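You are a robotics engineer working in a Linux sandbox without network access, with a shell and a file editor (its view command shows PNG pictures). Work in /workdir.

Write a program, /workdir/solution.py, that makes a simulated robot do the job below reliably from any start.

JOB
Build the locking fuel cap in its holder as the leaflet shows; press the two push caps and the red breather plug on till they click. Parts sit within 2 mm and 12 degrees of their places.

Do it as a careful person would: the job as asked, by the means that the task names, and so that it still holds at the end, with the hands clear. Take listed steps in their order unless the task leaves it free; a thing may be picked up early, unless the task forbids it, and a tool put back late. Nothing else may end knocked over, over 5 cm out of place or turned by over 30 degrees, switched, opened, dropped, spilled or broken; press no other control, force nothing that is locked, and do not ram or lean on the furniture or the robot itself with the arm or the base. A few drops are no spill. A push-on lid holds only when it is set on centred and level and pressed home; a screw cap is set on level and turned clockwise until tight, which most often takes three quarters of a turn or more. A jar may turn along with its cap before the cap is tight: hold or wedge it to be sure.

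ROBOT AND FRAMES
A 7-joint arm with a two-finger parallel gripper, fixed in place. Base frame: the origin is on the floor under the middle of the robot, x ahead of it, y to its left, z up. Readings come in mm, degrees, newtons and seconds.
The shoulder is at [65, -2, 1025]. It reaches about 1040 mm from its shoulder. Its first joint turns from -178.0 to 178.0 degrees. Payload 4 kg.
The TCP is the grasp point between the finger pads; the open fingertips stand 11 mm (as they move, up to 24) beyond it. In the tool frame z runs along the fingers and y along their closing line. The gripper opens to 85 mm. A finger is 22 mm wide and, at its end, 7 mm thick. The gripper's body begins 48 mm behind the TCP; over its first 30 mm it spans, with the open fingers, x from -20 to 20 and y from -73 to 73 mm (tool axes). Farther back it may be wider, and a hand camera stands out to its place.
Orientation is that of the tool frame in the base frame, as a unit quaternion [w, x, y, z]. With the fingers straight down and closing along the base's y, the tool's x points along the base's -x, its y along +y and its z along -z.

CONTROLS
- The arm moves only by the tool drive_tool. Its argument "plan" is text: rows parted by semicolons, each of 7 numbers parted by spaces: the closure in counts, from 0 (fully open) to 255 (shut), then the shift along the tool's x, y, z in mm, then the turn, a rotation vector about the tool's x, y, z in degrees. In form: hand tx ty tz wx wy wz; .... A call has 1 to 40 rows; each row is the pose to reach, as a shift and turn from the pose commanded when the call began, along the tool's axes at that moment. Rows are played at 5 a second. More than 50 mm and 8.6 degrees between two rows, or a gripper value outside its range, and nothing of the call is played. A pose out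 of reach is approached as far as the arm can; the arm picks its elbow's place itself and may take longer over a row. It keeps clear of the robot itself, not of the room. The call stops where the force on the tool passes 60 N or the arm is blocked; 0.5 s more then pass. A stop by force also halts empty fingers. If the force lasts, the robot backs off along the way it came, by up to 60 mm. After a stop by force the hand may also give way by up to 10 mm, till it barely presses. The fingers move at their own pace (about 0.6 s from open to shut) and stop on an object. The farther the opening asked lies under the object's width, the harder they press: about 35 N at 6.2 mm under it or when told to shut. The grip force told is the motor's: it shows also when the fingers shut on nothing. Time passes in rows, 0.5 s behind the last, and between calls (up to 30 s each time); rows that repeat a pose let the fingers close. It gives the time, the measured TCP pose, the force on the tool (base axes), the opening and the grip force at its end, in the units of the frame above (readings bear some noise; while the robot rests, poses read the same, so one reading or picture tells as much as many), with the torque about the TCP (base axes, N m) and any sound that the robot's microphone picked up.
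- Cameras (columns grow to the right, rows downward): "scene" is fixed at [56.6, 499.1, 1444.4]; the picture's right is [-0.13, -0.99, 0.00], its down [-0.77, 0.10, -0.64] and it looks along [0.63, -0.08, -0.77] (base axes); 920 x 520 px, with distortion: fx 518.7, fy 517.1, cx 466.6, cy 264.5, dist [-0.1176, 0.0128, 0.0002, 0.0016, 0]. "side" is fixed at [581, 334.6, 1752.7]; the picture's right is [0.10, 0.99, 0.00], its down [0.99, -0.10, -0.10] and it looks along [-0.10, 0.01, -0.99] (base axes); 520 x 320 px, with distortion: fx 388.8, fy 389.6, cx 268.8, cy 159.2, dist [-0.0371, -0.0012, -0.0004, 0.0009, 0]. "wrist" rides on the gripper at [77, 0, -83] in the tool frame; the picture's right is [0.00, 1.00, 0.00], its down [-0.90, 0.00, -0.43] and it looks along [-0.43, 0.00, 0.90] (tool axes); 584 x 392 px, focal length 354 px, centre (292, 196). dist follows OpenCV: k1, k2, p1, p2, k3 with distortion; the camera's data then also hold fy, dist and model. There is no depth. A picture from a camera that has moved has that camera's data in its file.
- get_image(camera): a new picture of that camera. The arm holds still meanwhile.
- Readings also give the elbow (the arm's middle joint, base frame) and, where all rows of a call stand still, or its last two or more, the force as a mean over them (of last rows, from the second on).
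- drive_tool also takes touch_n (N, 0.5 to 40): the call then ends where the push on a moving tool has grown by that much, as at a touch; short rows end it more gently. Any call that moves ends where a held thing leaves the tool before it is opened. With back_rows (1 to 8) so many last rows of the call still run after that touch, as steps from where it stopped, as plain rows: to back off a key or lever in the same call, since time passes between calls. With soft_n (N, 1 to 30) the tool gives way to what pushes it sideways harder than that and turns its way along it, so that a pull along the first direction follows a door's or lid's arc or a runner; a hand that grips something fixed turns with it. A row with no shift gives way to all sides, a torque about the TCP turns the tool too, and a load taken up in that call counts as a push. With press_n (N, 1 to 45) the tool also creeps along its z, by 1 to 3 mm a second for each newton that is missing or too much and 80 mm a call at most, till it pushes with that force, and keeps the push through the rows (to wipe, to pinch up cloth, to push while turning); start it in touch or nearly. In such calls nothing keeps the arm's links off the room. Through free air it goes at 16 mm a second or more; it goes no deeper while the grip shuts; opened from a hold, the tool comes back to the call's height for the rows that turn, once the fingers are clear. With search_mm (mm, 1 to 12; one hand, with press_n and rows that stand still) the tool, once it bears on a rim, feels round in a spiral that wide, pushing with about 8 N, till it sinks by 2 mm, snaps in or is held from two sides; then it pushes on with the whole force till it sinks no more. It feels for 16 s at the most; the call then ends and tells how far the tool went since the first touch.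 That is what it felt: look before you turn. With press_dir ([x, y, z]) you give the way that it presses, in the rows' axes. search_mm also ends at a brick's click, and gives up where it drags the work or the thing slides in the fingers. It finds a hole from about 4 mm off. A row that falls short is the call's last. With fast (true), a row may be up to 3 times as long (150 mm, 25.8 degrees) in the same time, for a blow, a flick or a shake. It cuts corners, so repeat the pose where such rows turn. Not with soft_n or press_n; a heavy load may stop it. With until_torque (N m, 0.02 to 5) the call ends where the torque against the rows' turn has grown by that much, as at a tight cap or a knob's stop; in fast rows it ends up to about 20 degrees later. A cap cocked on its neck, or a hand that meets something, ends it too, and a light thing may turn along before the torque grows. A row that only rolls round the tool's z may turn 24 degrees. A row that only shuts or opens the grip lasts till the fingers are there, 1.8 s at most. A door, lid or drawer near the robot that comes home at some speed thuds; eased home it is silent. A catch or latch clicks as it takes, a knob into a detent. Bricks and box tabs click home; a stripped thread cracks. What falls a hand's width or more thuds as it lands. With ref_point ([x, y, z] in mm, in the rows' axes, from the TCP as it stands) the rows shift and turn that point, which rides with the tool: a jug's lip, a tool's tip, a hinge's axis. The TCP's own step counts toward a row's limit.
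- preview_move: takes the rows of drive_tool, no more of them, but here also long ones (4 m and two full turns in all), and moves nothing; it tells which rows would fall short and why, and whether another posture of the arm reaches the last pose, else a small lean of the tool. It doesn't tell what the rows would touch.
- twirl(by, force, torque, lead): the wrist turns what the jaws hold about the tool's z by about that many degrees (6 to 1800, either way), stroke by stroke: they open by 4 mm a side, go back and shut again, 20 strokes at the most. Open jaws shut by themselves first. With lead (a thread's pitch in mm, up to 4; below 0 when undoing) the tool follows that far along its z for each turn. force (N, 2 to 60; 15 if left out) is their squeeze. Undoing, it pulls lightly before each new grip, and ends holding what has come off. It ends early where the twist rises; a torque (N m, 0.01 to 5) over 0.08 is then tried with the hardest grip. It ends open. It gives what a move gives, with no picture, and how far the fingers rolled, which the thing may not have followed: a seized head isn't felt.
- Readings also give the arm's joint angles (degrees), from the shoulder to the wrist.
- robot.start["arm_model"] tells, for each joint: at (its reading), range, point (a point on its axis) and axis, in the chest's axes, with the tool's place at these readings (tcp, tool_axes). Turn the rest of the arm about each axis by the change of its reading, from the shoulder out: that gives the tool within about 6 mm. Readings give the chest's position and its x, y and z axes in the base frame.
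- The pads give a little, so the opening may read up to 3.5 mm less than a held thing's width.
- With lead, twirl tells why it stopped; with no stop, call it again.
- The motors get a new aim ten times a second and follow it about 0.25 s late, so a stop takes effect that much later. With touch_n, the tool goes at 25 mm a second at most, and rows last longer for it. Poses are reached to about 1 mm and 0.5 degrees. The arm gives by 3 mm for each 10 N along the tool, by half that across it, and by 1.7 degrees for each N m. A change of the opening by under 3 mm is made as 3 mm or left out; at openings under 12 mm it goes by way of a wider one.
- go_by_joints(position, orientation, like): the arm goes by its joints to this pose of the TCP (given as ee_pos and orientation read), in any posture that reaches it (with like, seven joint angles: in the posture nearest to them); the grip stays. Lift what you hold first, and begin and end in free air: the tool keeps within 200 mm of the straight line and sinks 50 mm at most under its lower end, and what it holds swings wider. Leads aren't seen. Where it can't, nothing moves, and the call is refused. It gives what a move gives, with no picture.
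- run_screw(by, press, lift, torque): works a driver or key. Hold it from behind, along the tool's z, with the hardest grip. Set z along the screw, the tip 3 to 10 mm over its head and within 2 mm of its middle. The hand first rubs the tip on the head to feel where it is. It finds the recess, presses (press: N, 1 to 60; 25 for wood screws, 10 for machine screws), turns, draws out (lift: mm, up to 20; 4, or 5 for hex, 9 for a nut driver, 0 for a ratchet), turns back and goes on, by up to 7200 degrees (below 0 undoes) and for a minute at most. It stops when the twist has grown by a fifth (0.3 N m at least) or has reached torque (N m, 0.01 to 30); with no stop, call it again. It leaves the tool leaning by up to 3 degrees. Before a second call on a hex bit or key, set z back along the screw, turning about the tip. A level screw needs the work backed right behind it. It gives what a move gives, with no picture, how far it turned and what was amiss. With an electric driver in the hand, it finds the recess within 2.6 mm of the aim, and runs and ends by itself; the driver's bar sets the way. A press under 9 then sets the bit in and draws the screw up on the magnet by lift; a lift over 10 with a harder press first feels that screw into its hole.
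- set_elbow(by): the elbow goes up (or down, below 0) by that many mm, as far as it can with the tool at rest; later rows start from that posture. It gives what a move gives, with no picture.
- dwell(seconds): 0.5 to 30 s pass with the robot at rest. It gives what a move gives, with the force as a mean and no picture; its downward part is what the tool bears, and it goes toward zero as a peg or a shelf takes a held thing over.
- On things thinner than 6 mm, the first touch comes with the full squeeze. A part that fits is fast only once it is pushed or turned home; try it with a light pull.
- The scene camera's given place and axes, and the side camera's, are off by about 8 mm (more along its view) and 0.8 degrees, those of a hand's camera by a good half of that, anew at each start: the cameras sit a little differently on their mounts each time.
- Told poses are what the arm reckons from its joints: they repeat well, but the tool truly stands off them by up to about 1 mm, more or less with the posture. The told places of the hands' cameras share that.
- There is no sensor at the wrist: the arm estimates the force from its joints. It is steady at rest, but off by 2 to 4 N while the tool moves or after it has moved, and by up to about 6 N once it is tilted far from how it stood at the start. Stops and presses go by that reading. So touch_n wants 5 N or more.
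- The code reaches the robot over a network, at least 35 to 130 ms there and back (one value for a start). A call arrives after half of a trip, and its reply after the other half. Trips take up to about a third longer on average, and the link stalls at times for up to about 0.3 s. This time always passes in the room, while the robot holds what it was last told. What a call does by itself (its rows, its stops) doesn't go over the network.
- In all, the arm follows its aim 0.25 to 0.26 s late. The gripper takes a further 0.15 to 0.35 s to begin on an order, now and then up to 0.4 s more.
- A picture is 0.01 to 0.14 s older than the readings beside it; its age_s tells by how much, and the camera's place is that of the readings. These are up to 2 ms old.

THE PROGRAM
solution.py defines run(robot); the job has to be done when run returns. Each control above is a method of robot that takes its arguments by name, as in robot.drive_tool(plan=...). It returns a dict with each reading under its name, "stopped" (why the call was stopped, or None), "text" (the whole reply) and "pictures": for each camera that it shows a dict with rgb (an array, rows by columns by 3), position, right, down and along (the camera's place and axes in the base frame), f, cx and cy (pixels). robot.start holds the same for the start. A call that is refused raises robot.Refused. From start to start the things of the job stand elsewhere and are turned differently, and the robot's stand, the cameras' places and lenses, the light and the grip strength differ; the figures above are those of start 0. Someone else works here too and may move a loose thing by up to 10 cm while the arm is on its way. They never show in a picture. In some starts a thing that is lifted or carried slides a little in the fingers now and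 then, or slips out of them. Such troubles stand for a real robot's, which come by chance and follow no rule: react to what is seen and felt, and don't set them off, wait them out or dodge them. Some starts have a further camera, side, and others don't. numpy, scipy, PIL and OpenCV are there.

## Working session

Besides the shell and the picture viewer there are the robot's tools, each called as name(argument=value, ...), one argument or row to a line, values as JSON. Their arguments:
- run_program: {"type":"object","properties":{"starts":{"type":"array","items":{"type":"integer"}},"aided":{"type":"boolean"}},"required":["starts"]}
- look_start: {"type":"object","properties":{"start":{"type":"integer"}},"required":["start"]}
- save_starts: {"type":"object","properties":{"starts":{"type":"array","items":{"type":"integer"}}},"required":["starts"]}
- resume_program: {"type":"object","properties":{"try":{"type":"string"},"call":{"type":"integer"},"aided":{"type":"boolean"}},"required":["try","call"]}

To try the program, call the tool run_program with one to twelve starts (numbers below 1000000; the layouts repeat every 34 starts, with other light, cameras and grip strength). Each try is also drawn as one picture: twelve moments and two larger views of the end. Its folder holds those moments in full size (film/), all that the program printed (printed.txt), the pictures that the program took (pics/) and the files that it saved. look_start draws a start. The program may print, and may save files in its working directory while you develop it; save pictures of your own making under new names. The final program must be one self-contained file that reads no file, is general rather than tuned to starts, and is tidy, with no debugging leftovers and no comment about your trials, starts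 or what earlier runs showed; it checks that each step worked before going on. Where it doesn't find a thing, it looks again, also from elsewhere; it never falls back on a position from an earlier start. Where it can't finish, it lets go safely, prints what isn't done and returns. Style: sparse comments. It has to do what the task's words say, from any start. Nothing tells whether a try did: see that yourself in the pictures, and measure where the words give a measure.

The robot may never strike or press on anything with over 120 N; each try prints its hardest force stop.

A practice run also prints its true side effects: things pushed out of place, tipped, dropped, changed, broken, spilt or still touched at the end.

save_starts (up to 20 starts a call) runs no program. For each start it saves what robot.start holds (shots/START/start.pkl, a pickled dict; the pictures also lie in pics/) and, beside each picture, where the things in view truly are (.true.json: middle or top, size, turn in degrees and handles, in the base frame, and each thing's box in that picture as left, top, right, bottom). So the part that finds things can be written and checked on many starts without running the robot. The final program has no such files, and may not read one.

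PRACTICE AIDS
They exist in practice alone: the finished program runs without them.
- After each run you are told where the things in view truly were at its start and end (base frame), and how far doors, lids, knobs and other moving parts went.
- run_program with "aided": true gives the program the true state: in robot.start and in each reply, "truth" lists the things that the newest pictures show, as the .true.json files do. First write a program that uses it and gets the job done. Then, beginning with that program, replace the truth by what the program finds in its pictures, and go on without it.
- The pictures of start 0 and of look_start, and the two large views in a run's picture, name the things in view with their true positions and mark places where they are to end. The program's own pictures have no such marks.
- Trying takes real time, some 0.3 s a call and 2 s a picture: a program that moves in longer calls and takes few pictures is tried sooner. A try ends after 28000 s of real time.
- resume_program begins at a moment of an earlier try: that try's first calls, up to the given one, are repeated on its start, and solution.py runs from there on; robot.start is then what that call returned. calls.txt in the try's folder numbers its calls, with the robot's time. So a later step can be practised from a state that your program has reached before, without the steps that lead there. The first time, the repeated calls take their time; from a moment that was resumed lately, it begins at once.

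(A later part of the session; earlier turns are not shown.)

```bash
cd /workdir && cat src/d_view.py src/e_arm.py src/f_eye.py
```

```text
class View:
    """A picture of the hand camera, with the camera's and the tool's pose."""

    def __init__(self, picture, width):
        self.told = pose(picture["position"])
        u, _, v = np.linalg.svd(np.c_[picture["right"], picture["down"], picture["along"]])
        self.told[:3, :3] = u @ v
        self.cam = self.tool = self.told
        self.f, self.centre = picture["f"], np.array([picture["cx"], picture["cy"]]) - 0.5
        self.rgb = picture["rgb"]
        self.size = np.array(self.rgb.shape[1::-1])
        self.fingers = fingers_shape(width)
        self.image = cv2.GaussianBlur(np.sqrt(self.rgb.astype(np.float32) + 6) * 16, (0, 0), 0.7)
        gx, gy = (cv2.Sobel(self.image, cv2.CV_32F, *d, scale=0.125) for d in ((1, 0), (0, 1)))
        power = (gx * gx + gy * gy).sum(2)
        self.noise = max(2.5 * np.sqrt(np.percentile(power, 35)), 2.0)
        # Edge directions as doubled angles, so that the sign of an edge doesn't count.
        self.grain = np.dstack([(gx * gx - gy * gy).sum(2), 2 * (gx * gy).sum(2)]) / (power + self.noise ** 2)[..., None]
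        self.grain = self.grain.astype(np.float32)

    @property
    def eye(self):
        return self.cam[:3, 3]

    def project(self, points):
        q = apply(inv(self.cam), points)
        return q[..., :2] / np.maximum(q[..., 2:], 1e-3) * self.f + self.centre

    def at_height(self, pixels, z):
        q = (np.asarray(pixels, float) - self.centre) / self.f
        way = q @ self.cam[:3, :2].T + self.cam[:3, 2]
        return self.eye + way * ((z - self.eye[2]) / np.minimum(way[..., 2], -1e-3))[..., None]

    def shows(self, points, others=(), border=3):
        uv = self.project(points)
        seen = ((uv > border) & (uv < self.size - 1 - border)).all(-1)
        for shape, T in [(self.fingers, self.tool), *others]:
            if seen.any():
                seen[seen] = ~shape.hides(apply(inv(T), points[seen]), apply(inv(T), self.eye))
        return seen

    def tones(self, points):
        """Log colours at the points that show: red and blue against green, and brightness."""
        seen = self.shows(points)
        col, row = self.project(points[seen]).round().astype(int).T
        r, g, b = np.log((self.image[row, col] / 16) ** 2 + 2).T
        return seen, np.c_[r - g, b - g, (r + g + b) / 3]

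    def edges(self, shape, T, others=()):
        """The model's edges that show here, in the model's frame."""
        lines = shape.edges(apply(inv(T), self.eye))
        lines = lines[self.shows(apply(T, lines[:, :3]), others)]
        way = apply(inv(T), self.eye) - lines[:, :3]
        return lines[norm(np.cross(way, lines[:, 3:])) > 0.25 * norm(way)]

    def draw(self, lines, T):
        """Pixels of the edges and the normals across them."""
        uv = self.project(apply(T, lines[:, :3]))
        along = self.project(apply(T, lines[:, :3] + 0.1 * lines[:, 3:])) - uv
        return uv, along[:, ::-1] * [-1, 1] / np.maximum(norm(along), 1e-9)[:, None]

    def nearest_edges(self, uv, normal, reach):
        """For each pixel, the offset of the picture's edge along the normal, and its weight."""
        steps = np.arange(-int(6 * reach + 5), int(6 * reach + 5) + 1) / 3
        profile = sample(self.image, uv[:, None] + normal[:, None] * steps[:, None], cv2.INTER_CUBIC)
        slope, steps = norm(profile[:, 4:] - profile[:, :-4]) * 0.75, steps[2:-2]
        left, mid, right = slope[:, :-2], slope[:, 1:-1], slope[:, 2:]
        merit = np.sqrt(mid) * ((mid >= left) & (mid > right)) * np.exp(-0.5 * (steps[1:-1] / reach) ** 2)
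        at = np.arange(len(uv)), merit.argmax(1)
        left, mid, right = left[at], mid[at], right[at]
        offset = steps[1:-1][at[1]] + np.clip((left - right) / np.minimum(left - 2 * mid + right, -1e-6), -1, 1) / 6
        return offset, (merit[at] > 0) * mid ** 2 / (mid ** 2 + 4 * self.noise ** 2)

    def agreement(self, lines, T):
        """How well the picture's edges run along the model's, from -1 to 1."""
        if len(lines) < 12:
            return 0.0
        uv, normal = self.draw(lines, T)
        return float((sample(self.grain, uv[:, None])[:, 0] * doubled(normal)).sum(1).mean())

    def pull(self, points, normal):
        """Pixels along the normals for each mm that the points move."""
        q = apply(inv(self.cam), points)
        return np.c_[normal, -(normal * q[:, :2]).sum(1) / q[:, 2]] * self.f / q[:, 2:] @ self.cam[:3, :3].T


def sample(image, uv, how=cv2.INTER_LINEAR):
    return cv2.remap(image, uv.astype(np.float32), None, how, borderMode=cv2.BORDER_REPLICATE)


def doubled(normal):
    return np.c_[normal[:, 0] ** 2 - normal[:, 1] ** 2, 2 * normal[:, 0] * normal[:, 1]]


def search(view, shape, poses, radius, others=()):
    """Slides each pose level by up to radius to where it suits the picture; the best come first."""
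    found = []
    for T in poses:
        lines = view.edges(shape, T, others)
        if len(lines) < 12:
            continue
        uv, normal = view.draw(lines, T)
        middle = apply(T, lines[:, :3].mean(0))
        reach = int(radius * view.f / norm(middle - view.eye)) + 1
        low = np.floor(uv.min(0)).astype(int) - 1
        size = np.ceil(uv.max(0)).astype(int) + 2 - low
        stamp = np.zeros((size[1], size[0], 2), np.float32)
        cell = np.round(uv - low).astype(int)
        np.add.at(stamp, (cell[:, 1], cell[:, 0]), doubled(normal) / len(uv))
        window = cv2.warpAffine(view.grain, np.c_[np.eye(2), reach - low], tuple(map(int, size + 2 * reach)))
        _, score, _, at = cv2.minMaxLoc(cv2.matchTemplate(window, stamp, cv2.TM_CCORR))
        found.append((score, moved(T, view.at_height(view.project(middle) + at - reach, middle[2]) - middle)))
    return sorted(found, key=lambda item: -item[0])


def solve(rows, misses, weights, slack, drift, reach):
    """A robust least-squares step; drift is how far the unknowns already are from their prior."""
    step = np.zeros(len(slack))
    for _ in range(4):
        w = weights / (1 + (2.5 * (misses - rows @ step) / reach) ** 2)
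        step = np.linalg.solve(rows.T @ (rows * w[:, None]) + np.diag(1 / slack ** 2),
                               rows.T @ (w * misses) - drift / slack ** 2)
    return step


def nudged(T, step, axes=np.eye(3)):
    """The pose shifted, and turned about its own origin, along these axes."""
    return placed(pose(turn=axes @ step[3:]) @ T, T[:3, 3] + axes @ step[:3])


def slopes(view, lines, T, reach, axes=np.eye(3)):
    """How the edges' pixels follow a nudge of the pose, how far they miss, and their weights."""
    uv, normal = view.draw(lines, T)
    points = apply(T, lines[:, :3])
    pull = view.pull(points, normal)
    rows = np.c_[pull @ axes, np.radians(np.cross(points - T[:3, 3], pull) @ axes)]
    return (rows, *view.nearest_edges(uv, normal, reach))


NARROW, WIDE = (2.5, 1.5, 1.2, 0.9, 0.9), (6, 4, 2.5, 1.5, 1.2, 0.9, 0.9)


def fit(views, shape, prior, slack, others=(), axes=np.eye(3), reaches=NARROW):
    """The pose that lays the model's edges on the pictures', and how well they agree."""
    slack, drift, T = np.array(slack, float), np.zeros(6), prior
    for k, reach in enumerate(reaches):
        if k % 2 == 0 and k < len(reaches) - 1:
            seen = [(view, view.edges(shape, T, others)) for view in views]
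            seen = [(view, lines) for view, lines in seen if len(lines) >= 12]
        if not seen:
            return prior, 0.0
        data = zip(*(slopes(view, lines, T, reach, axes) for view, lines in seen))
        drift += solve(*map(np.concatenate, data), slack, drift, reach)
        T = nudged(prior, drift, axes)
    return T, np.mean([view.agreement(lines, T) for view, lines in seen])


DOWN = spin(Y, 180)


def hand_pose(at, yaw, lean=(0, 0, 0)):
    """The tool pointing down, turned by yaw, then swung by the level rotation vector lean."""
    return pose(at, lean) @ spin(Z, yaw) @ DOWN


def yaw_and_lean(T):
    axis = np.cross(-Z, T[:3, 2])
    lean = axis / max(norm(axis), 1e-9) * angle_between(-Z, T[:3, 2])
    return yaw_of(pose(turn=-lean) @ T @ DOWN), lean


class Arm:
    """Drives the tool to poses in the base frame and keeps track of what was commanded."""

    def __init__(self, robot):
        self.robot, self.closure, self.clicks = robot, 0, 0
        self.read(robot.start)
        self.aim = self.now
        model = robot.start["arm_model"]
        joints = np.array(model["point"]) + robot.start["chest position"]
        self.base = np.r_[joints[0, :2], joints[1, 2]]
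        self.upper, self.fore = norm(joints[3] - joints[1]), norm(joints[5] - joints[3])
        self.hand = norm(np.add(model["tcp"], robot.start["chest position"]) - joints[5])

    def read(self, reply):
        w, x, y, z = reply["orientation"]
        self.reply, self.width = reply, reply["gripper_width"]
        self.now = pose(reply["ee_pos"], Rotation.from_quat([x, y, z, w]).as_rotvec(degrees=True))
        heard = [line for line in reply.get("text", "").splitlines() if line.startswith("heard")]
        self.clicks += any("snap" in line or "click" in line for line in heard)

    def outward(self, at):
        return np.r_[(at - self.base)[:2], 0] / norm((at - self.base)[:2])

    def posture(self, T):
        """With the elbow up: the reach to spare, the wrist's bend and the hand's roll at this pose."""
        to_wrist = T[:3, 3] - self.hand * T[:3, 2] - self.base
        span, out = norm(to_wrist), np.r_[to_wrist[:2], 0] / norm(to_wrist[:2])
        sag = np.arccos(np.clip((span ** 2 + self.fore ** 2 - self.upper ** 2) / (2 * span * self.fore), -1, 1))
        pitch = np.arctan2(to_wrist[2], to_wrist @ out) - sag
        fore = out * np.cos(pitch) + Z * np.sin(pitch)
        hinge = np.cross(fore, T[:3, 2])
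        bend = angle_between(fore, T[:3, 2]) * np.sign(hinge @ np.cross(Z, out))
        return self.upper + self.fore - span, bend, heading([-hinge @ T[:3, 1], hinge @ T[:3, 0]])

    def reaches(self, T, spare=10):
        left, bend, roll = self.posture(T)
        return spare < left < 370 and 22 < bend < 110 and abs(roll) < 165

    def play(self, poses, **how):
        """Plays the poses as rows; False if the call ended early."""
        for k in range(0, len(poses), 40):
            rows = [inv(self.aim) @ T for T in poses[k:k + 40]]
            plan = ";".join("%d %.2f %.2f %.2f %.3f %.3f %.3f" % (self.closure, *T[:3, 3], *turn_of(T)) for T in rows)
            self.read(self.robot.drive_tool(plan=plan, **how))
            self.aim = poses[k:k + 40][-1]
            if self.reply["stopped"] or "out of reach" in self.reply["text"]:
                self.aim = self.now
                return False
        return True

    def line(self, start, end, step):
        """Rows from start to end that keep the wrist's roll inside its range."""
        (yaw0, lean0), (yaw1, lean1) = yaw_and_lean(start), yaw_and_lean(end)
        roll0, roll1 = self.posture(start)[2], self.posture(end)[2]
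        if start is self.aim:
            roll0 += 360 * round((self.reply["joint angles"][6] - roll0) / 360)
        if abs(roll1 - roll0) > 340:
            roll1 = roll0
        turn = roll1 - roll0 + wrap(yaw1 - yaw0 - roll1 + roll0)
        way = end[:3, 3] - start[:3, 3]
        n = int(max(norm(way) / step, (abs(turn) + norm(lean1 - lean0)) / 8.3)) + 1
        return [hand_pose(start[:3, 3] + way * t, yaw0 + turn * t, lean0 + (lean1 - lean0) * t)
                for t in np.arange(1, n + 1) / n]

    def follow(self, poses, step=45.0):
        """Goes through the poses in free air."""
        rows = []
        for start, end in zip([self.aim] + poses, poses):
            rows += self.line(start, end, step)
        done = self.play(rows)
        miss = inv(self.aim) @ self.now
        trust = 1.0 if norm(miss[:3, 3]) > 1.3 or norm(turn_of(miss)) > 0.8 else 0.3
        self.aim = self.aim @ pose(miss[:3, 3] * trust, turn_of(miss) * trust)
        return done

    def slide(self, by, step=10.0, **how):
        n = int(norm(np.asarray(by, float)) / step) + 1
        return self.play([moved(self.aim, np.multiply(by, (k + 1) / n)) for k in range(n)], **how)

    def lift(self, by):
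        """Rises straight up, also after a stop on the way."""
        goal = self.now[2, 3] + by
        for _ in range(2):
            if self.slide(Z * (goal - self.aim[2, 3]), 8):
                break

    def grip(self, width):
        self.closure = int(np.clip(round(255 - 3 * width), 0, 255))
        self.play([self.aim] * 2)



    def push(self, force, **how):
        """Presses straight down from where the tool is."""
        self.play([self.aim] * 8, press_n=force, press_dir=(-self.aim[2, :3]).tolist(), **how)
        self.aim = self.now

    def unwind(self, azimuth):
        """Brings the arm into its plain posture, elbow up, high over the bench at this bearing."""
        T = hand_pose(self.base + apply(spin(Z, azimuth), (520, 0, 35)), azimuth - 90)
        x, y, z, w = Rotation.from_matrix(T[:3, :3]).as_quat()
        try:
            self.read(self.robot.go_by_joints(position=T[:3, 3].tolist(), orientation=[w, x, y, z],
                                              like=[azimuth, 20, 0, 85, 0, 80, 90]))
            self.aim = self.now
        except self.robot.Refused:
            self.follow([T])


class Eye:
    """The hand camera: takes views, and learns how it truly sits on the hand."""

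    def __init__(self, arm):
        self.arm, self.fault, self.mounts = arm, np.eye(4), []
        self.look()

    def look(self):
        view = View(self.arm.robot.get_image(camera="wrist")["pictures"]["wrist"], self.arm.width)
        self.mounts.append(inv(self.arm.now) @ view.told)
        self.mount = pose(np.median([T[:3, 3] for T in self.mounts], 0), np.median([turn_of(T) for T in self.mounts], 0))
        view.cam, view.tool = view.told @ self.fault, view.told @ inv(self.mount)
        return view

    def viewpoint(self, at, distance, yaw, tilt=0, lean=(0, 0, 0)):
        """The tool pose that shows this point in the picture's middle at this distance."""
        T = hand_pose((0, 0, 0), yaw, lean) @ spin(Y, tilt)
        return placed(T, at - apply(T @ self.mount @ self.fault, Z * distance))

    def sight_fingertips(self, views):
        """The point between the fully open fingertips, in the camera's frame."""
        tip, edges = fingertip(OPEN), Shape()
        for y in (-OPEN / 2, OPEN / 2):
            edges.line((-7, y, tip), (7, y, tip))
        slack, drift = np.array([0.01, 5, 5, 0.01, 0.01, 0.01]), np.zeros(6)
        for reach in (3, 2, 1.2, 0.9):
            data = zip(*(slopes(view, np.vstack(edges.lines), view.tool @ pose(drift[:3]), reach, view.tool[:3, :3])
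                         for view in views))
            drift += solve(*map(np.concatenate, data), slack, drift, reach)
        return apply(inv(self.mount @ self.fault), drift[:3] + Z * tip)

    def calibrate(self, sightings, holder, tips=None):
        """Sightings are views with the holder's pose in the camera's frame. Gives the holder and the scatter."""
        def misses(x):
            fault = pose(x[:3], x[3:6])
            out = [x[:3] / (4, 4, 8), x[3:6] / 0.4]
            if tips is not None:
                out.append((apply(self.mount @ fault, tips) - Z * fingertip(OPEN))[1:] / 0.15)
            for view, seen in sightings:
                reckoned = inv(view.told @ fault) @ pose(x[6:9], Z * x[9])
                far = max(norm(seen[:3, 3]) / 200, 1)
                out.append((apply(reckoned, 12 * Z) - apply(seen, 12 * Z)) / (0.25 * far, 0.25 * far, 0.4 * far ** 2))
                out.append(turn_of(inv(reckoned) @ seen) / (0.8, 0.8, 0.2))
            return np.concatenate(out)
        best = least_squares(misses, np.r_[np.zeros(6), holder[:3, 3], yaw_of(holder)], loss="soft_l1")
        self.fault = pose(best.x[:3], best.x[3:6])
        for view, _ in sightings:
            view.cam = view.told @ self.fault
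        return pose(best.x[6:9], Z * best.x[9]), best.fun.std()


def sight_holder(view, guess, depth, turn, radius):
    """The holder's pose in a view, where its distance, turn and place are this uncertain."""
    way = guess[:3, 3] - view.eye
    steps = np.arange(-int(50 * depth / norm(way)), int(50 * depth / norm(way)) + 1) / 50
    poses = [moved(guess, way * s) @ spin(Z, a) for s in steps for a in np.arange(-turn, turn + 1, 2)]
    fits = [fit([view], HOLDER, T, (3, 3, 3, 0.3, 0.3, 1)) for _, T in search(view, HOLDER, poses, radius)[:3]]
    return max(fits, key=lambda item: item[1], default=(guess, 0.0))


def peaks(response, apart, least):
    """Pixels of the local maxima, strongest first."""
    row, col = np.nonzero((response >= cv2.dilate(response, np.ones((int(apart) | 1,) * 2))) & (response > least))
    return np.c_[col, row][np.argsort(-response[row, col])]


def roundness(view, radii):
    """For each pixel, how well circles of these radii round it suit the picture's edges."""
    half = int(max(radii)) + 3
    offset = np.mgrid[-half:half + 1, -half:half + 1][::-1].reshape(2, -1).T
    weight = sum(np.maximum(1 - abs(norm(offset) - r), 0) for r in radii)
    stamp = doubled(offset / np.maximum(norm(offset), 1)[:, None]) * (weight / weight.sum())[:, None]
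    stamp = stamp.reshape(2 * half + 1, -1, 2)
    return sum(cv2.filter2D(view.grain[..., k], -1, stamp[..., k], borderType=cv2.BORDER_CONSTANT) for k in (0, 1))


def busyness(view, radius):
    """For each pixel, how much of its surroundings is edges that run in different directions."""
    grain = view.grain * norm(view.grain)[..., None]
    mean = cv2.GaussianBlur(np.dstack([grain, norm(grain)]), (0, 0), radius)
    return mean[..., 2] - norm(mean[..., :2])


def spot_holder(view):
    """The holder's pose in a view from straight above, at any distance: a pale ring on a green plate."""
    rings = []
    for distance in np.geomspace(220, 700, 40):
        response = roundness(view, view.f / distance * np.array([44, 39.5]))
        for pixel in peaks(response, 30, 0.25)[:4]:
            at = view.at_height(pixel, view.eye[2] - distance)
            ring, plate = view.tones(at + circle(42, 0, 32))[1], view.tones(at + circle(49, -8, 32))[1]
            if len(ring) > 24 and len(plate) > 24:
                contrast = plate - np.median(ring, 0)
                green = (norm(contrast[:, :2] - GREEN) < 0.12) & (contrast[:, 2] < -0.2)
                rings.append((response[pixel[1], pixel[0]] * green.mean(), at - 16 * Z))
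    fits = []
    for score, at in sorted(rings, key=lambda item: -item[0])[:3]:
        if score > 0.1:
            found = search(view, HOLDER, [pose(at, Z * yaw) for yaw in range(-90, 90, 3)], 4)
            fits += [sight_holder(view, T, 16, 2, 4) for _, T in found[:1]]
    return max(fits, key=lambda item: item[1], default=(None, 0.0))
```

```bash
cd /workdir && cat src/g_scene.py src/h_hand.py
```

```text
class Part:
    def __init__(self, kind, T, score=0.0):
        self.kind, self.T, self.score = kind, T, score

    @property
    def middle(self):
        return apply(self.T, self.kind.middle)

    @property
    def points(self):
        return apply(self.T, self.kind.hull)

    @property
    def tilt(self):
        return angle_between(self.T[:3, 2], Z)


class Block:
    """An obstacle: the upright convex prism round some points."""

    def __init__(self, points, T=np.eye(4)):
        points = apply(T, points)
        self.ways = apply(spin(Z, yaw_of(T)), circle(1, 0, 24))[:, :2].T
        self.reach, self.top = (points[:, :2] @ self.ways).max(0), points[:, 2].max()

    def rise(self, points, margin):
        near = (points[:, :2] @ self.ways - self.reach).max(1) < margin
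        return (self.top - points[near, 2]).max(initial=-np.inf)


class Chart:
    """The views' colours laid out on a level plane round the holder."""
    CELL, CELLS = 3.0, 400

    def __init__(self, views, scene, height):
        steps = (np.arange(self.CELLS) - self.CELLS // 2) * self.CELL
        self.points = np.dstack([*np.meshgrid(steps, steps), np.full((self.CELLS,) * 2, height)]) + scene.holder[:3, 3]
        self.tones, nearest = np.full(self.points.shape, np.nan), np.full(self.points.shape[:2], np.inf)
        for view in views:
            seen, tones = view.tones(self.points)
            on_bench = norm(tones[:, :2] - scene.bench_tint) < 0.08
            if on_bench.any():
                distance = norm(self.points[seen] - view.eye)
                tones = tones - np.r_[scene.white, np.median(tones[on_bench, 2])]
                self.tones[seen] = np.where((distance < nearest[seen])[:, None], tones, self.tones[seen])
                nearest[seen] = np.minimum(distance, nearest[seen])

    def match(self, mask, stamp, yaws):
        """The pose at which a stamp, a function of x and y, agrees best with the mask."""
        signs = np.where(np.isnan(self.tones[..., 0]), 0, mask * 2 - 1).astype(np.float32)
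        y, x = np.mgrid[-78:79, -78:79] * self.CELL
        found = []
        for yaw in yaws:
            c, s = np.cos(np.radians(yaw)), np.sin(np.radians(yaw))
            kernel = stamp(c * x + s * y, c * y - s * x)
            kernel = np.where(kernel > 0, 0.5 / (kernel > 0).sum(), 0.5 * kernel / (kernel < 0).sum())
            _, score, _, (col, row) = cv2.minMaxLoc(cv2.filter2D(signs, -1, kernel, borderType=cv2.BORDER_CONSTANT))
            found.append((score, pose(self.points[row, col], Z * yaw)))
        return max(found, key=lambda item: item[0])


def board_stamp(x, y):
    out = np.maximum(abs(x), abs(y)) - 95
    return np.where(abs(out) < 18, -np.sign(out), 0)


def leaflet_stamp(x, y):
    out = np.maximum(-x, abs(y) - 210)
    return np.where((out < 15) & (x < 15), -np.sign(out), 0)


class Scene:
    """What stands on the bench."""

    def __init__(self, holder, views):
        self.holder, self.bench = holder, holder[2, 3]
        self.white, self.bench_tint = (np.median(np.vstack([view.tones(apply(holder, ring))[1] for view in views]), 0)[:2]
                                       for ring in (circle(42, 16.7, 40), circle(90, 0, 40)))
        self.leaflet, self.outline, self.furniture, self.loose, self.decoys = None, None, [], [], []
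        self.flats = [(holder, (61, 45), PLATE_TOP)]
        self.shell, self.assembly = holder @ shift(z=PLATE_TOP), [(SHELL, np.eye(4))]

    @property
    def built(self):
        return [(HOLDER, self.holder)] + [(shape, self.shell @ T) for shape, T in self.assembly]

    def screens(self, part):
        """What may hide some of this part."""
        near = [other for other in self.loose if other is not part and norm(other.middle - part.middle) < 80]
        return [(other.kind.shape, other.T) for other in near] + self.built * int(norm(part.middle - self.shell[:3, 3]) < 110)

    def find_furniture(self, views):
        """The bench's outline, the leaflet and the boards."""
        chart = Chart(views, self, 0)
        tint, light = chart.tones[..., :2], chart.tones[..., 2]
        bare = (norm(tint + self.white - self.bench_tint) < 0.07) & (abs(light) < 0.4)
        bare = cv2.morphologyEx(bare.astype(np.uint8), cv2.MORPH_OPEN, np.ones((9, 9))) > 0
        self.outline = cv2.convexHull(chart.points[bare][:, :2].astype(np.float32))
        away = round(heading(self.holder[:3, 3]))
        score, T = chart.match((norm(tint) < 0.09) & (light > 0.05), leaflet_stamp, range(away - 90, away + 90))
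        self.leaflet = T if score > 0.3 else None
        chart = Chart(views, self, BOARD_TOP)
        wood, self.flats = norm(chart.tones[..., :2] - WOOD) < 0.13, self.flats[:1]
        for _ in range(2):
            score, T = chart.match(wood, board_stamp, np.arange(0, 90, 1.5))
            if score > 0.4:
                T, _ = fit(views, BOARD, moved(T, -BOARD_TOP * Z), (2, 2, 0.01, 0.01, 0.01, 1))
                self.flats.append((T, (95, 95), BOARD_TOP))
                wood &= abs(apply(inv(T), chart.points)[..., :2]).max(-1) > 100
        self.furniture = [Block(np.c_[CORNERS * half, np.full(4, top)], T) for T, half, top in self.flats]
        self.furniture.append(Block(circle(44, 20.5, 24), self.holder))
        self.furniture += [Block(circle(4.2, 10.8) + (*at, 0), self.holder) for at in BOLTS]
        for z in range(0, 265, 24) if self.leaflet is not None else ():
            self.furniture.append(Block([(x, y, z + 24) for x in (z * 139 / 265, 190) for y in (-225, 225)], self.leaflet))

    def obstacles(self, but=None):
        """A function that tells how far points must rise to pass, by a margin, all things but this part."""
        towers = ((21.6, 19, 0), (10.1, 26, 0), (2, 46, POST), (2, 46, -POST))
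        blocks = self.furniture + [Block(circle(r, top, 24) + y * Y, self.shell) for r, top, y in towers]
        blocks += [Block(shape.lines[:, :3], T) for shape, T in self.built[2:]]
        blocks += [Block(part.kind.hull, part.T) for part in self.loose if part is not but]
        return lambda points, margin: max(self.bench - points[:, 2].min(), *(b.rise(points, margin) for b in blocks))

    def note(self, part):
        """Lists a loose part, and the pedestal if it lies on one."""
        self.loose.append(part)
        if part.kind.large and part.tilt < 3 and abs(part.T[2, 3] - self.bench - PEDESTAL_TOP) < 1:
            self.furniture.append(Block(circle(15 if part.kind.radius < 22 else 25.4, 0, 24), part.T))

    def inside(self, at):
        """How far this place lies from the bench's edge."""
        return cv2.pointPolygonTest(self.outline, (float(at[0]), float(at[1])), True)

    def ground(self, at):
        """The height of the flat top at this place."""
        return self.bench + max([top * (abs(apply(inv(T), at)[:2]) < half).all() for T, half, top in self.flats])

    def levels(self, at, kind):
        """The heights at which a part might rest at about this place."""
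        if kind.large and any(norm(abs(apply(inv(T), at)[:2]) - 50) < 14 for T, _, _ in self.flats[1:]):
            return [self.bench + PEDESTAL_TOP]
        return sorted({self.ground(at + step) for step in circle(11, 0, 8)})

    def likeness(self, views, kind, T):
        """How well the colour at this pose suits the kind, from 0 to 1."""
        found = []
        for view in views:
            inner = view.tones(apply(T, kind.core))[1]
            outer = view.tones(apply(T, kind.middle) + circle(kind.radius + 7, 0))[1]
            if len(inner) > 7 and len(outer) > 3:
                found.append(kind.likeness(np.median(inner, 0) - np.r_[self.white, np.median(outer[:, 2])]))
        return np.mean(found) if found else 0.0

    def has_colour(self, view, kind, at):
        """Whether anything close to this point has the kind's colour."""
        disc = np.vstack([circle(r, kind.core[0, 2]) for r in norm(kind.core[0, :2]) + np.arange(-3, 4, 1.5)])
        inner, outer = view.tones(at + disc)[1], view.tones(at + circle(kind.radius + 9, 0))[1]
        return len(outer) > 3 and (kind.likeness(inner - np.r_[self.white, np.median(outer[:, 2])]) > 0.5).sum() > 6

    def recognise(self, views, kind, at, radius, others=(), enough=1.0):
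        """The resting pose near this point on a flat top that suits the views best."""
        best = Part(kind, pose(at))
        for poses in kind.resting_poses(at):
            for suits, T in search(views[0], kind.shape, poses, radius, others)[:2]:
                twin = any(shape is kind.shape and norm((P - T)[:3, 3]) < 8 for shape, P in others)
                if suits > 0.15 and not twin and self.likeness(views, kind, T) > 0.2:
                    T, agreement = fit(views, kind.shape, T, (2, 2, 0.01, 0.01, 0.01, 6 if poses[1:] else 0.01), others)
                    best = max(best, Part(kind, T, agreement * self.likeness(views, kind, T)), key=lambda part: part.score)
            if best.score > enough:
                break
        return best

    def seeds(self, views, large):
        """Places where the views from straight above show a round or a small thing."""
        found, screens = [], [(LEAFLET, self.leaflet)] if self.leaflet is not None else []
        bolts = apply(self.holder, np.c_[BOLTS, np.full(4, PLATE_TOP)])
        for view in views:
            scale = view.f / (view.eye[2] - self.bench - 15)
            if large:
                pixels = peaks(np.max([roundness(view, [r * scale]) for r in (20.6, 21.5, 22.5)], 0), 20 * scale, 0.5)
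            else:
                pixels = peaks(busyness(view, 6 * scale), 14 * scale, 0.27)
            for pixel in pixels:
                at = view.at_height(pixel, self.ground(view.at_height(pixel, self.bench + 15)) + 8)
                plain = norm(view.project(bolts) - pixel).min() > 7 * scale and 48 < norm(at - self.holder[:3, 3]) < 540
                if plain and self.inside(at) > 12 and view.shows(at + circle(8, 0), screens).all():
                    found.append((norm(at - view.eye), at))
        places = []
        for _, at in sorted(found, key=lambda item: item[0]):
            if all(norm(at - other) > 8 for other in places):
                places.append(at)
        return places

    def find_parts(self, views, wanted):
        """Adds the wanted kinds of parts, one for each entry, as far as the views show them. Gives the rest."""
        wanted, seeds = list(wanted), {large: self.seeds(views, large) for large in (True, False)}
        for kinds in ((PLATE, GASKET, SPRING, BODY, COVER), (PLUG, LATCH, CAM, CAP), (BARREL,)):
            found = []
            for at in seeds[kinds[0].large]:
                near = sorted((view for view in views if view.shows(at + circle(12, 0)).all()),
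                              key=lambda view: norm(view.eye - at))[:2]
                for z in self.levels(at, kinds[0]) if near and not self.taken(at, 4) else ():
                    place = near[0].at_height(near[0].project(at), z + 8) - 8 * Z
                    found += [self.recognise(near, kind, place, 8, enough=0.55) for kind in kinds
                              if kind in wanted and self.has_colour(near[0], kind, place)]
            for part in sorted(found, key=lambda part: -self.credit(part)):
                if self.credit(part) > 0.15 and part.kind in wanted and not self.taken(part.middle, part.kind.radius - 2):
                    wanted.remove(part.kind)
                    self.loose.append(part)
        return wanted

    def credit(self, part):
        """A find's score, lessened at a board's corner and where a close look showed nothing before."""
        corners = np.vstack([apply(T, np.c_[CORNERS * half, np.full(4, top)]) for T, half, top in self.flats])
        doubts = sum(kind is part.kind and norm((at - part.middle)[:2]) < 12 for kind, at in self.decoys)
        return part.score * 0.4 ** doubts * (0.6 if norm((corners - part.middle)[:, :2]).min() < 11 else 1)

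    def taken(self, at, radius, but=None):
        return any(norm((part.middle - at)[:2]) < part.kind.radius + radius for part in self.loose if part is not but)

    def examine(self, views, part):
        """The part as two close views show it: on a flat top in any attitude, or leaning on something."""
        kind, others, radius = part.kind, self.screens(part), 18
        levels = {*self.levels(part.middle, kind), *(self.ground(part.middle + step) for step in circle(20, 0, 8))}
        if self.over_shell(part.middle):
            levels, radius = self.shell[2, 3] + np.arange(0, 50, 5), 40
        best = max((self.recognise(views, kind, np.r_[part.middle[:2], z], radius, others) for z in levels),
                   key=lambda found: found.score)
        if best.score > 0.85 or best.score < 0.12:
            return best
        leaning = self.free_fit(views, best, range(-8, 13, 4), others)
        apart = angle_between(leaning.T[:3, 2], best.T[:3, 2]) > 4 or abs(leaning.middle[2] - best.middle[2]) > 1.5
        return leaning if apart and leaning.score > best.score + 0.07 else best

    def examine_seat(self, views, kind, seat, depth):
        """The part as it shows on its way into this seat."""
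        self.measure_shell(views, [(kind.shape, self.shell @ seat)])
        slack = (1, 1, 1.5, 2, 2, 3 if kind.period else 0.01)
        fits = [fit(views, kind.shape, self.shell @ seat @ shift(z=z), slack, self.built) for z in np.arange(0, depth + 2, 3)]
        return Part(kind, *max(fits, key=lambda item: item[1] - 0.005 * item[0][2, 3]))

    def over_shell(self, at):
        return norm((at - self.shell[:3, 3])[:2]) < 46

    def free_fit(self, views, part, rises, others, radius=12):
        """The part's pose where it may be tipped any way and stand higher by one of the rises."""
        kind, found = part.kind, []
        tips = [Z * 0] + [way * angle for angle in (11, 22) for way in circle(1, 0, 8)]
        poses = [pose(part.middle + Z * rise, tip) @ moved(part.T, -part.middle) for rise in rises for tip in tips]
        for score, T in search(views[0], kind.shape, poses, radius, others)[:30]:
            found += [(score + second, T) for second, _ in search(views[1], kind.shape, [T], 2, others)]
        slack = (2, 2, 2, 5, 5, 5 if kind.period else 0.01)
        fits = [fit(views, kind.shape, T, slack, others, T[:3, :3], WIDE) for _, T in sorted(found, key=lambda item: -item[0])[:4]]
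        return max((Part(kind, T, agreement * self.likeness(views, kind, T)) for T, agreement in fits),
                   key=lambda fitted: fitted.score, default=Part(kind, part.T))

    def measure_shell(self, views, others=()):
        """Sets the views right on the holder, then measures the shell, which has some play in it."""
        for view in views:
            T, _ = fit([view], HOLDER, self.holder, (0.7, 0.7, 0.2, 0.05, 0.05, 0.2), [*self.built[1:], *others])
            view.cam, view.tool = (self.holder @ inv(T) @ P for P in (view.cam, view.tool))
        self.shell, _ = fit(views, Group(self.assembly), self.shell, (0.5, 0.5, 0.01, 0.01, 0.01, 2), others)

    def shell_in(self, view, others):
        """Where the shell is by this view alone."""
        whole = Group([(shape, inv(self.shell) @ T) for shape, T in self.built])
        return fit([view], whole, self.shell, (0.7, 0.7, 0.2, 0.01, 0.01, 0.2), others)


class Trouble(Exception):
    """Something didn't go as planned, and may be tried again."""


class Failure(Exception):
    """The job can't go on."""


def fingertips_at(yaw, tilt, along, width):
    """The tool pose that puts the fingertips' edge, that far along it, on the origin."""
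    return spin(Z, yaw) @ DOWN @ spin(Y, tilt) @ shift(-along, 0, -fingertip(width))


class Grasp:
    """The tool's pose T on a part whose pose is frame. The part is put down with the tool tilted by swing."""

    def __init__(self, kind, frame, T, width, give, cost, swing=0):
        self.kind, self.frame, self.T, self.width = kind, frame, T, width
        self.give, self.cost, self.swing, self.opening = give, cost, swing, OPEN

    @property
    def held(self):
        return inv(self.T) @ self.frame


def standing_grasps(part, grips, offsets=(0,)):
    """Grasps on a part that stands or leans. A tilted hand takes it near the fingertips' lower corner."""
    for grip in grips:
        frames = [part.T] if part.kind.period else [part.T @ spin(Z, turn) for turn in ANY]
        ways = [(tilt, np.clip(-tilt / 2, -6, 6)) for tilt in grip.tilts if tilt] + [(0, along) for along in offsets]
        for frame, yaw, (tilt, along) in itertools.product(frames, grip.yaws, ways):
            T = frame @ shift(grip.offset, 0, grip.low) @ fingertips_at(yaw, tilt, along, grip.width)
            yield Grasp(part.kind, frame, T, grip.width, grip.high - grip.low, abs(tilt) or abs(along) * 2)


def righting_grasps(part):
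    """Grasps for a quarter turn that stands a lying part up, or lays an upturned one down."""
    kind, ground = part.kind, part.points[:, 2].min()
    if part.tilt > 135:
        yaws = [heading(part.T[:3, 0]) + 180] if kind.period else range(0, 360, 15)
        at, ways = np.r_[part.middle[:2], ground + 4], itertools.product(yaws, [-3.5], (-20, -10, 0))
    else:
        at = np.r_[apply(part.T, np.minimum(kind.middle, 10))[:2], ground + 2.5]
        ways = itertools.product([heading(part.T[:3, 2]) + 180], [-5.5], (-15, -10, -5, 0))
    for yaw, along, tilt in ways:
        width = np.ptp(part.points @ apply(spin(Z, yaw), Y))
        for final in (70, 65):
            T = moved(fingertips_at(yaw, tilt, along, width), at)
            yield Grasp(kind, part.T, T, width, 2.5, 90 - final + tilt, final - tilt)


class Hand:
    """Plans free poses and ways for the hand among the things on the bench."""

    def __init__(self, arm, eye, scene):
        self.arm, self.eye, self.scene = arm, eye, scene

    def awkwardness(self, T):
        spare, bend, roll = self.arm.posture(T)
        return abs(roll - self.arm.posture(self.arm.aim)[2]) / 60 + abs(roll) / 40 + abs(bend - 70) / 15 + 100 / max(spare, 5)

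    def travel(self, goal, load=np.zeros((0, 3))):
        """Goes to the pose over all things, with the points of a load in the tool's frame."""
        arm, rise, routes = self.arm, self.scene.obstacles(), []
        points, direct = np.vstack([hand_points(arm.width), load]), [arm.aim] + arm.line(arm.aim, goal, 40)
        floor = self.scene.bench + (20 if len(load) else 46)
        for inward in (0, 30, 70, 120, 200):
            bulge = inward * np.sqrt(abs(np.sin(np.linspace(0, np.pi, len(direct)))))
            rows = [moved(T, -arm.outward(T[:3, 3]) * by) for T, by in zip(direct, bulge)]
            needs = [max(rise(p, 15) + 8, floor - p[:, 2].min(), 0) for p in (apply(T, points) for T in rows)]
            rows = [moved(T, Z * max(needs[max(k - 1, 0):k + 2])) for k, T in enumerate(rows)]
            routes.append((sum(not arm.reaches(T, 3) for T in rows) * 100 + max(needs) + inward / 5, rows))
        if not arm.follow(min(routes, key=lambda route: route[0])[1] + [goal]):
            raise Trouble("the arm was stopped on its way")

    def look_twice(self, at):
        """Two close views of this point: from above, then more from another side."""
        self.arm.grip(OPEN)
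        rise, points, options, views = self.scene.obstacles(), hand_points(OPEN), [], []
        for lean, tilt, yaw in itertools.product((0, 15, 30, 45), (0, -20), range(0, 360, 30)):
            for distance in (155, 185, 230):
                T = self.eye.viewpoint(at, distance, yaw, tilt, np.cross(self.arm.outward(at), Z) * lean)
                if self.arm.reaches(T, 15) and rise(apply(T, points), 12) < -12:
                    options.append((T, (T @ self.eye.mount)[:3, 2], distance / 5 + lean / 10))
                    break
        for steep in (25, 45):
            def cost(option):
                T, way, base = option
                apart = min([angle_between(way, view.cam[:3, 2]) for view in views] + [45])
                return base + abs(angle_between(way, -Z) - steep) / 2 - apart + self.awkwardness(T)
            if not options:
                raise Trouble("there is no free place to look from")
            self.travel(min(options, key=cost)[0])
            views.append(self.eye.look())
        return views

    def feasible(self, part, grasps):
        """Those of the grasps that are in reach and free, raised and opened to suit, the easiest first."""
        rise, found = self.scene.obstacles(but=part), []
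        for grasp in grasps:
            if not (self.arm.reaches(grasp.T) and self.arm.reaches(moved(grasp.T, 50 * Z), 4)):
                continue
            # On a thin part the fingertips scrape the ground, or they would ride over it.
            air, options = -0.6 if part.kind.height < 3 or part.kind is GASKET else 0.5, []
            for risk, gap, margin in ((0, 14, 7), (3, 14, 3), (12, 10, 2), (30, 6, 1)):
                points = np.vstack([hand_points(grasp.width), hand_points(grasp.width + gap)])
                lift = max(rise(apply(grasp.T, points), margin) + air, 0)
                if lift <= grasp.give:
                    options.append((risk + 20 * lift / grasp.give, lift, gap))
                if not lift:
                    break
            if options:
                cost, lift, gap = min(options)
                grasp.T, grasp.opening, grasp.give = moved(grasp.T, Z * lift), grasp.width + gap, grasp.give - lift
                grasp.cost += cost + self.awkwardness(grasp.T)
                found.append(grasp)
        return sorted(found, key=lambda grasp: grasp.cost)

    def seat_for(self, grasp, seats):
        """The easiest of these equal seats, in the shell's frame, for a part held so; None if there is none."""
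        rise, points, found = self.scene.obstacles(), hand_points(grasp.width + 5), []
        for seat in seats:
            T = self.scene.shell @ seat @ inv(grasp.held)
            above = moved(T, 60 * Z)
            if self.arm.reaches(T) and self.arm.reaches(above) and rise(apply(above, points), 8) < 5:
                found.append((self.awkwardness(T), seat))
        return min(found, key=lambda item: item[0], default=(0, None))[1]

    def landing(self, grasp, part=None):
        """A free tool pose that puts the part down on the bare bench; None if there is none."""
        scene, kind, attitude = self.scene, grasp.kind, grasp.T @ spin(Y, grasp.swing)
        if not grasp.swing:
            attitude = inv(grasp.held)
        rise, points = scene.obstacles(but=part), np.vstack([hand_points(grasp.width), hand_points(grasp.width + 14)])
        spots = [np.r_[self.arm.base[:2] + way[:2] * out, scene.bench] for way in circle(1, 0, 150) for out in range(420, 670, 20)]
        spots = [at for at in spots if scene.inside(at) > kind.radius + 40 and rise(at[None], kind.radius + 35) <= 0]
        for at in sorted(spots, key=lambda at: norm(at - self.arm.now[:3, 3]) + abs(norm((at - self.arm.base)[:2]) - 550))[:60]:
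            found = []
            for yaw in range(0, 360, 15):
                T = moved(kind.grounded(spin(Z, yaw) @ attitude @ grasp.held), at) @ inv(grasp.held)
                lift = max(rise(apply(T, points), 12), 0)
                if lift < 3 and self.arm.reaches(T, 30) and self.arm.reaches(moved(T, 70 * Z)):
                    found.append(moved(T, Z * lift))
            if found:
                return min(found, key=self.awkwardness)
        return None
```

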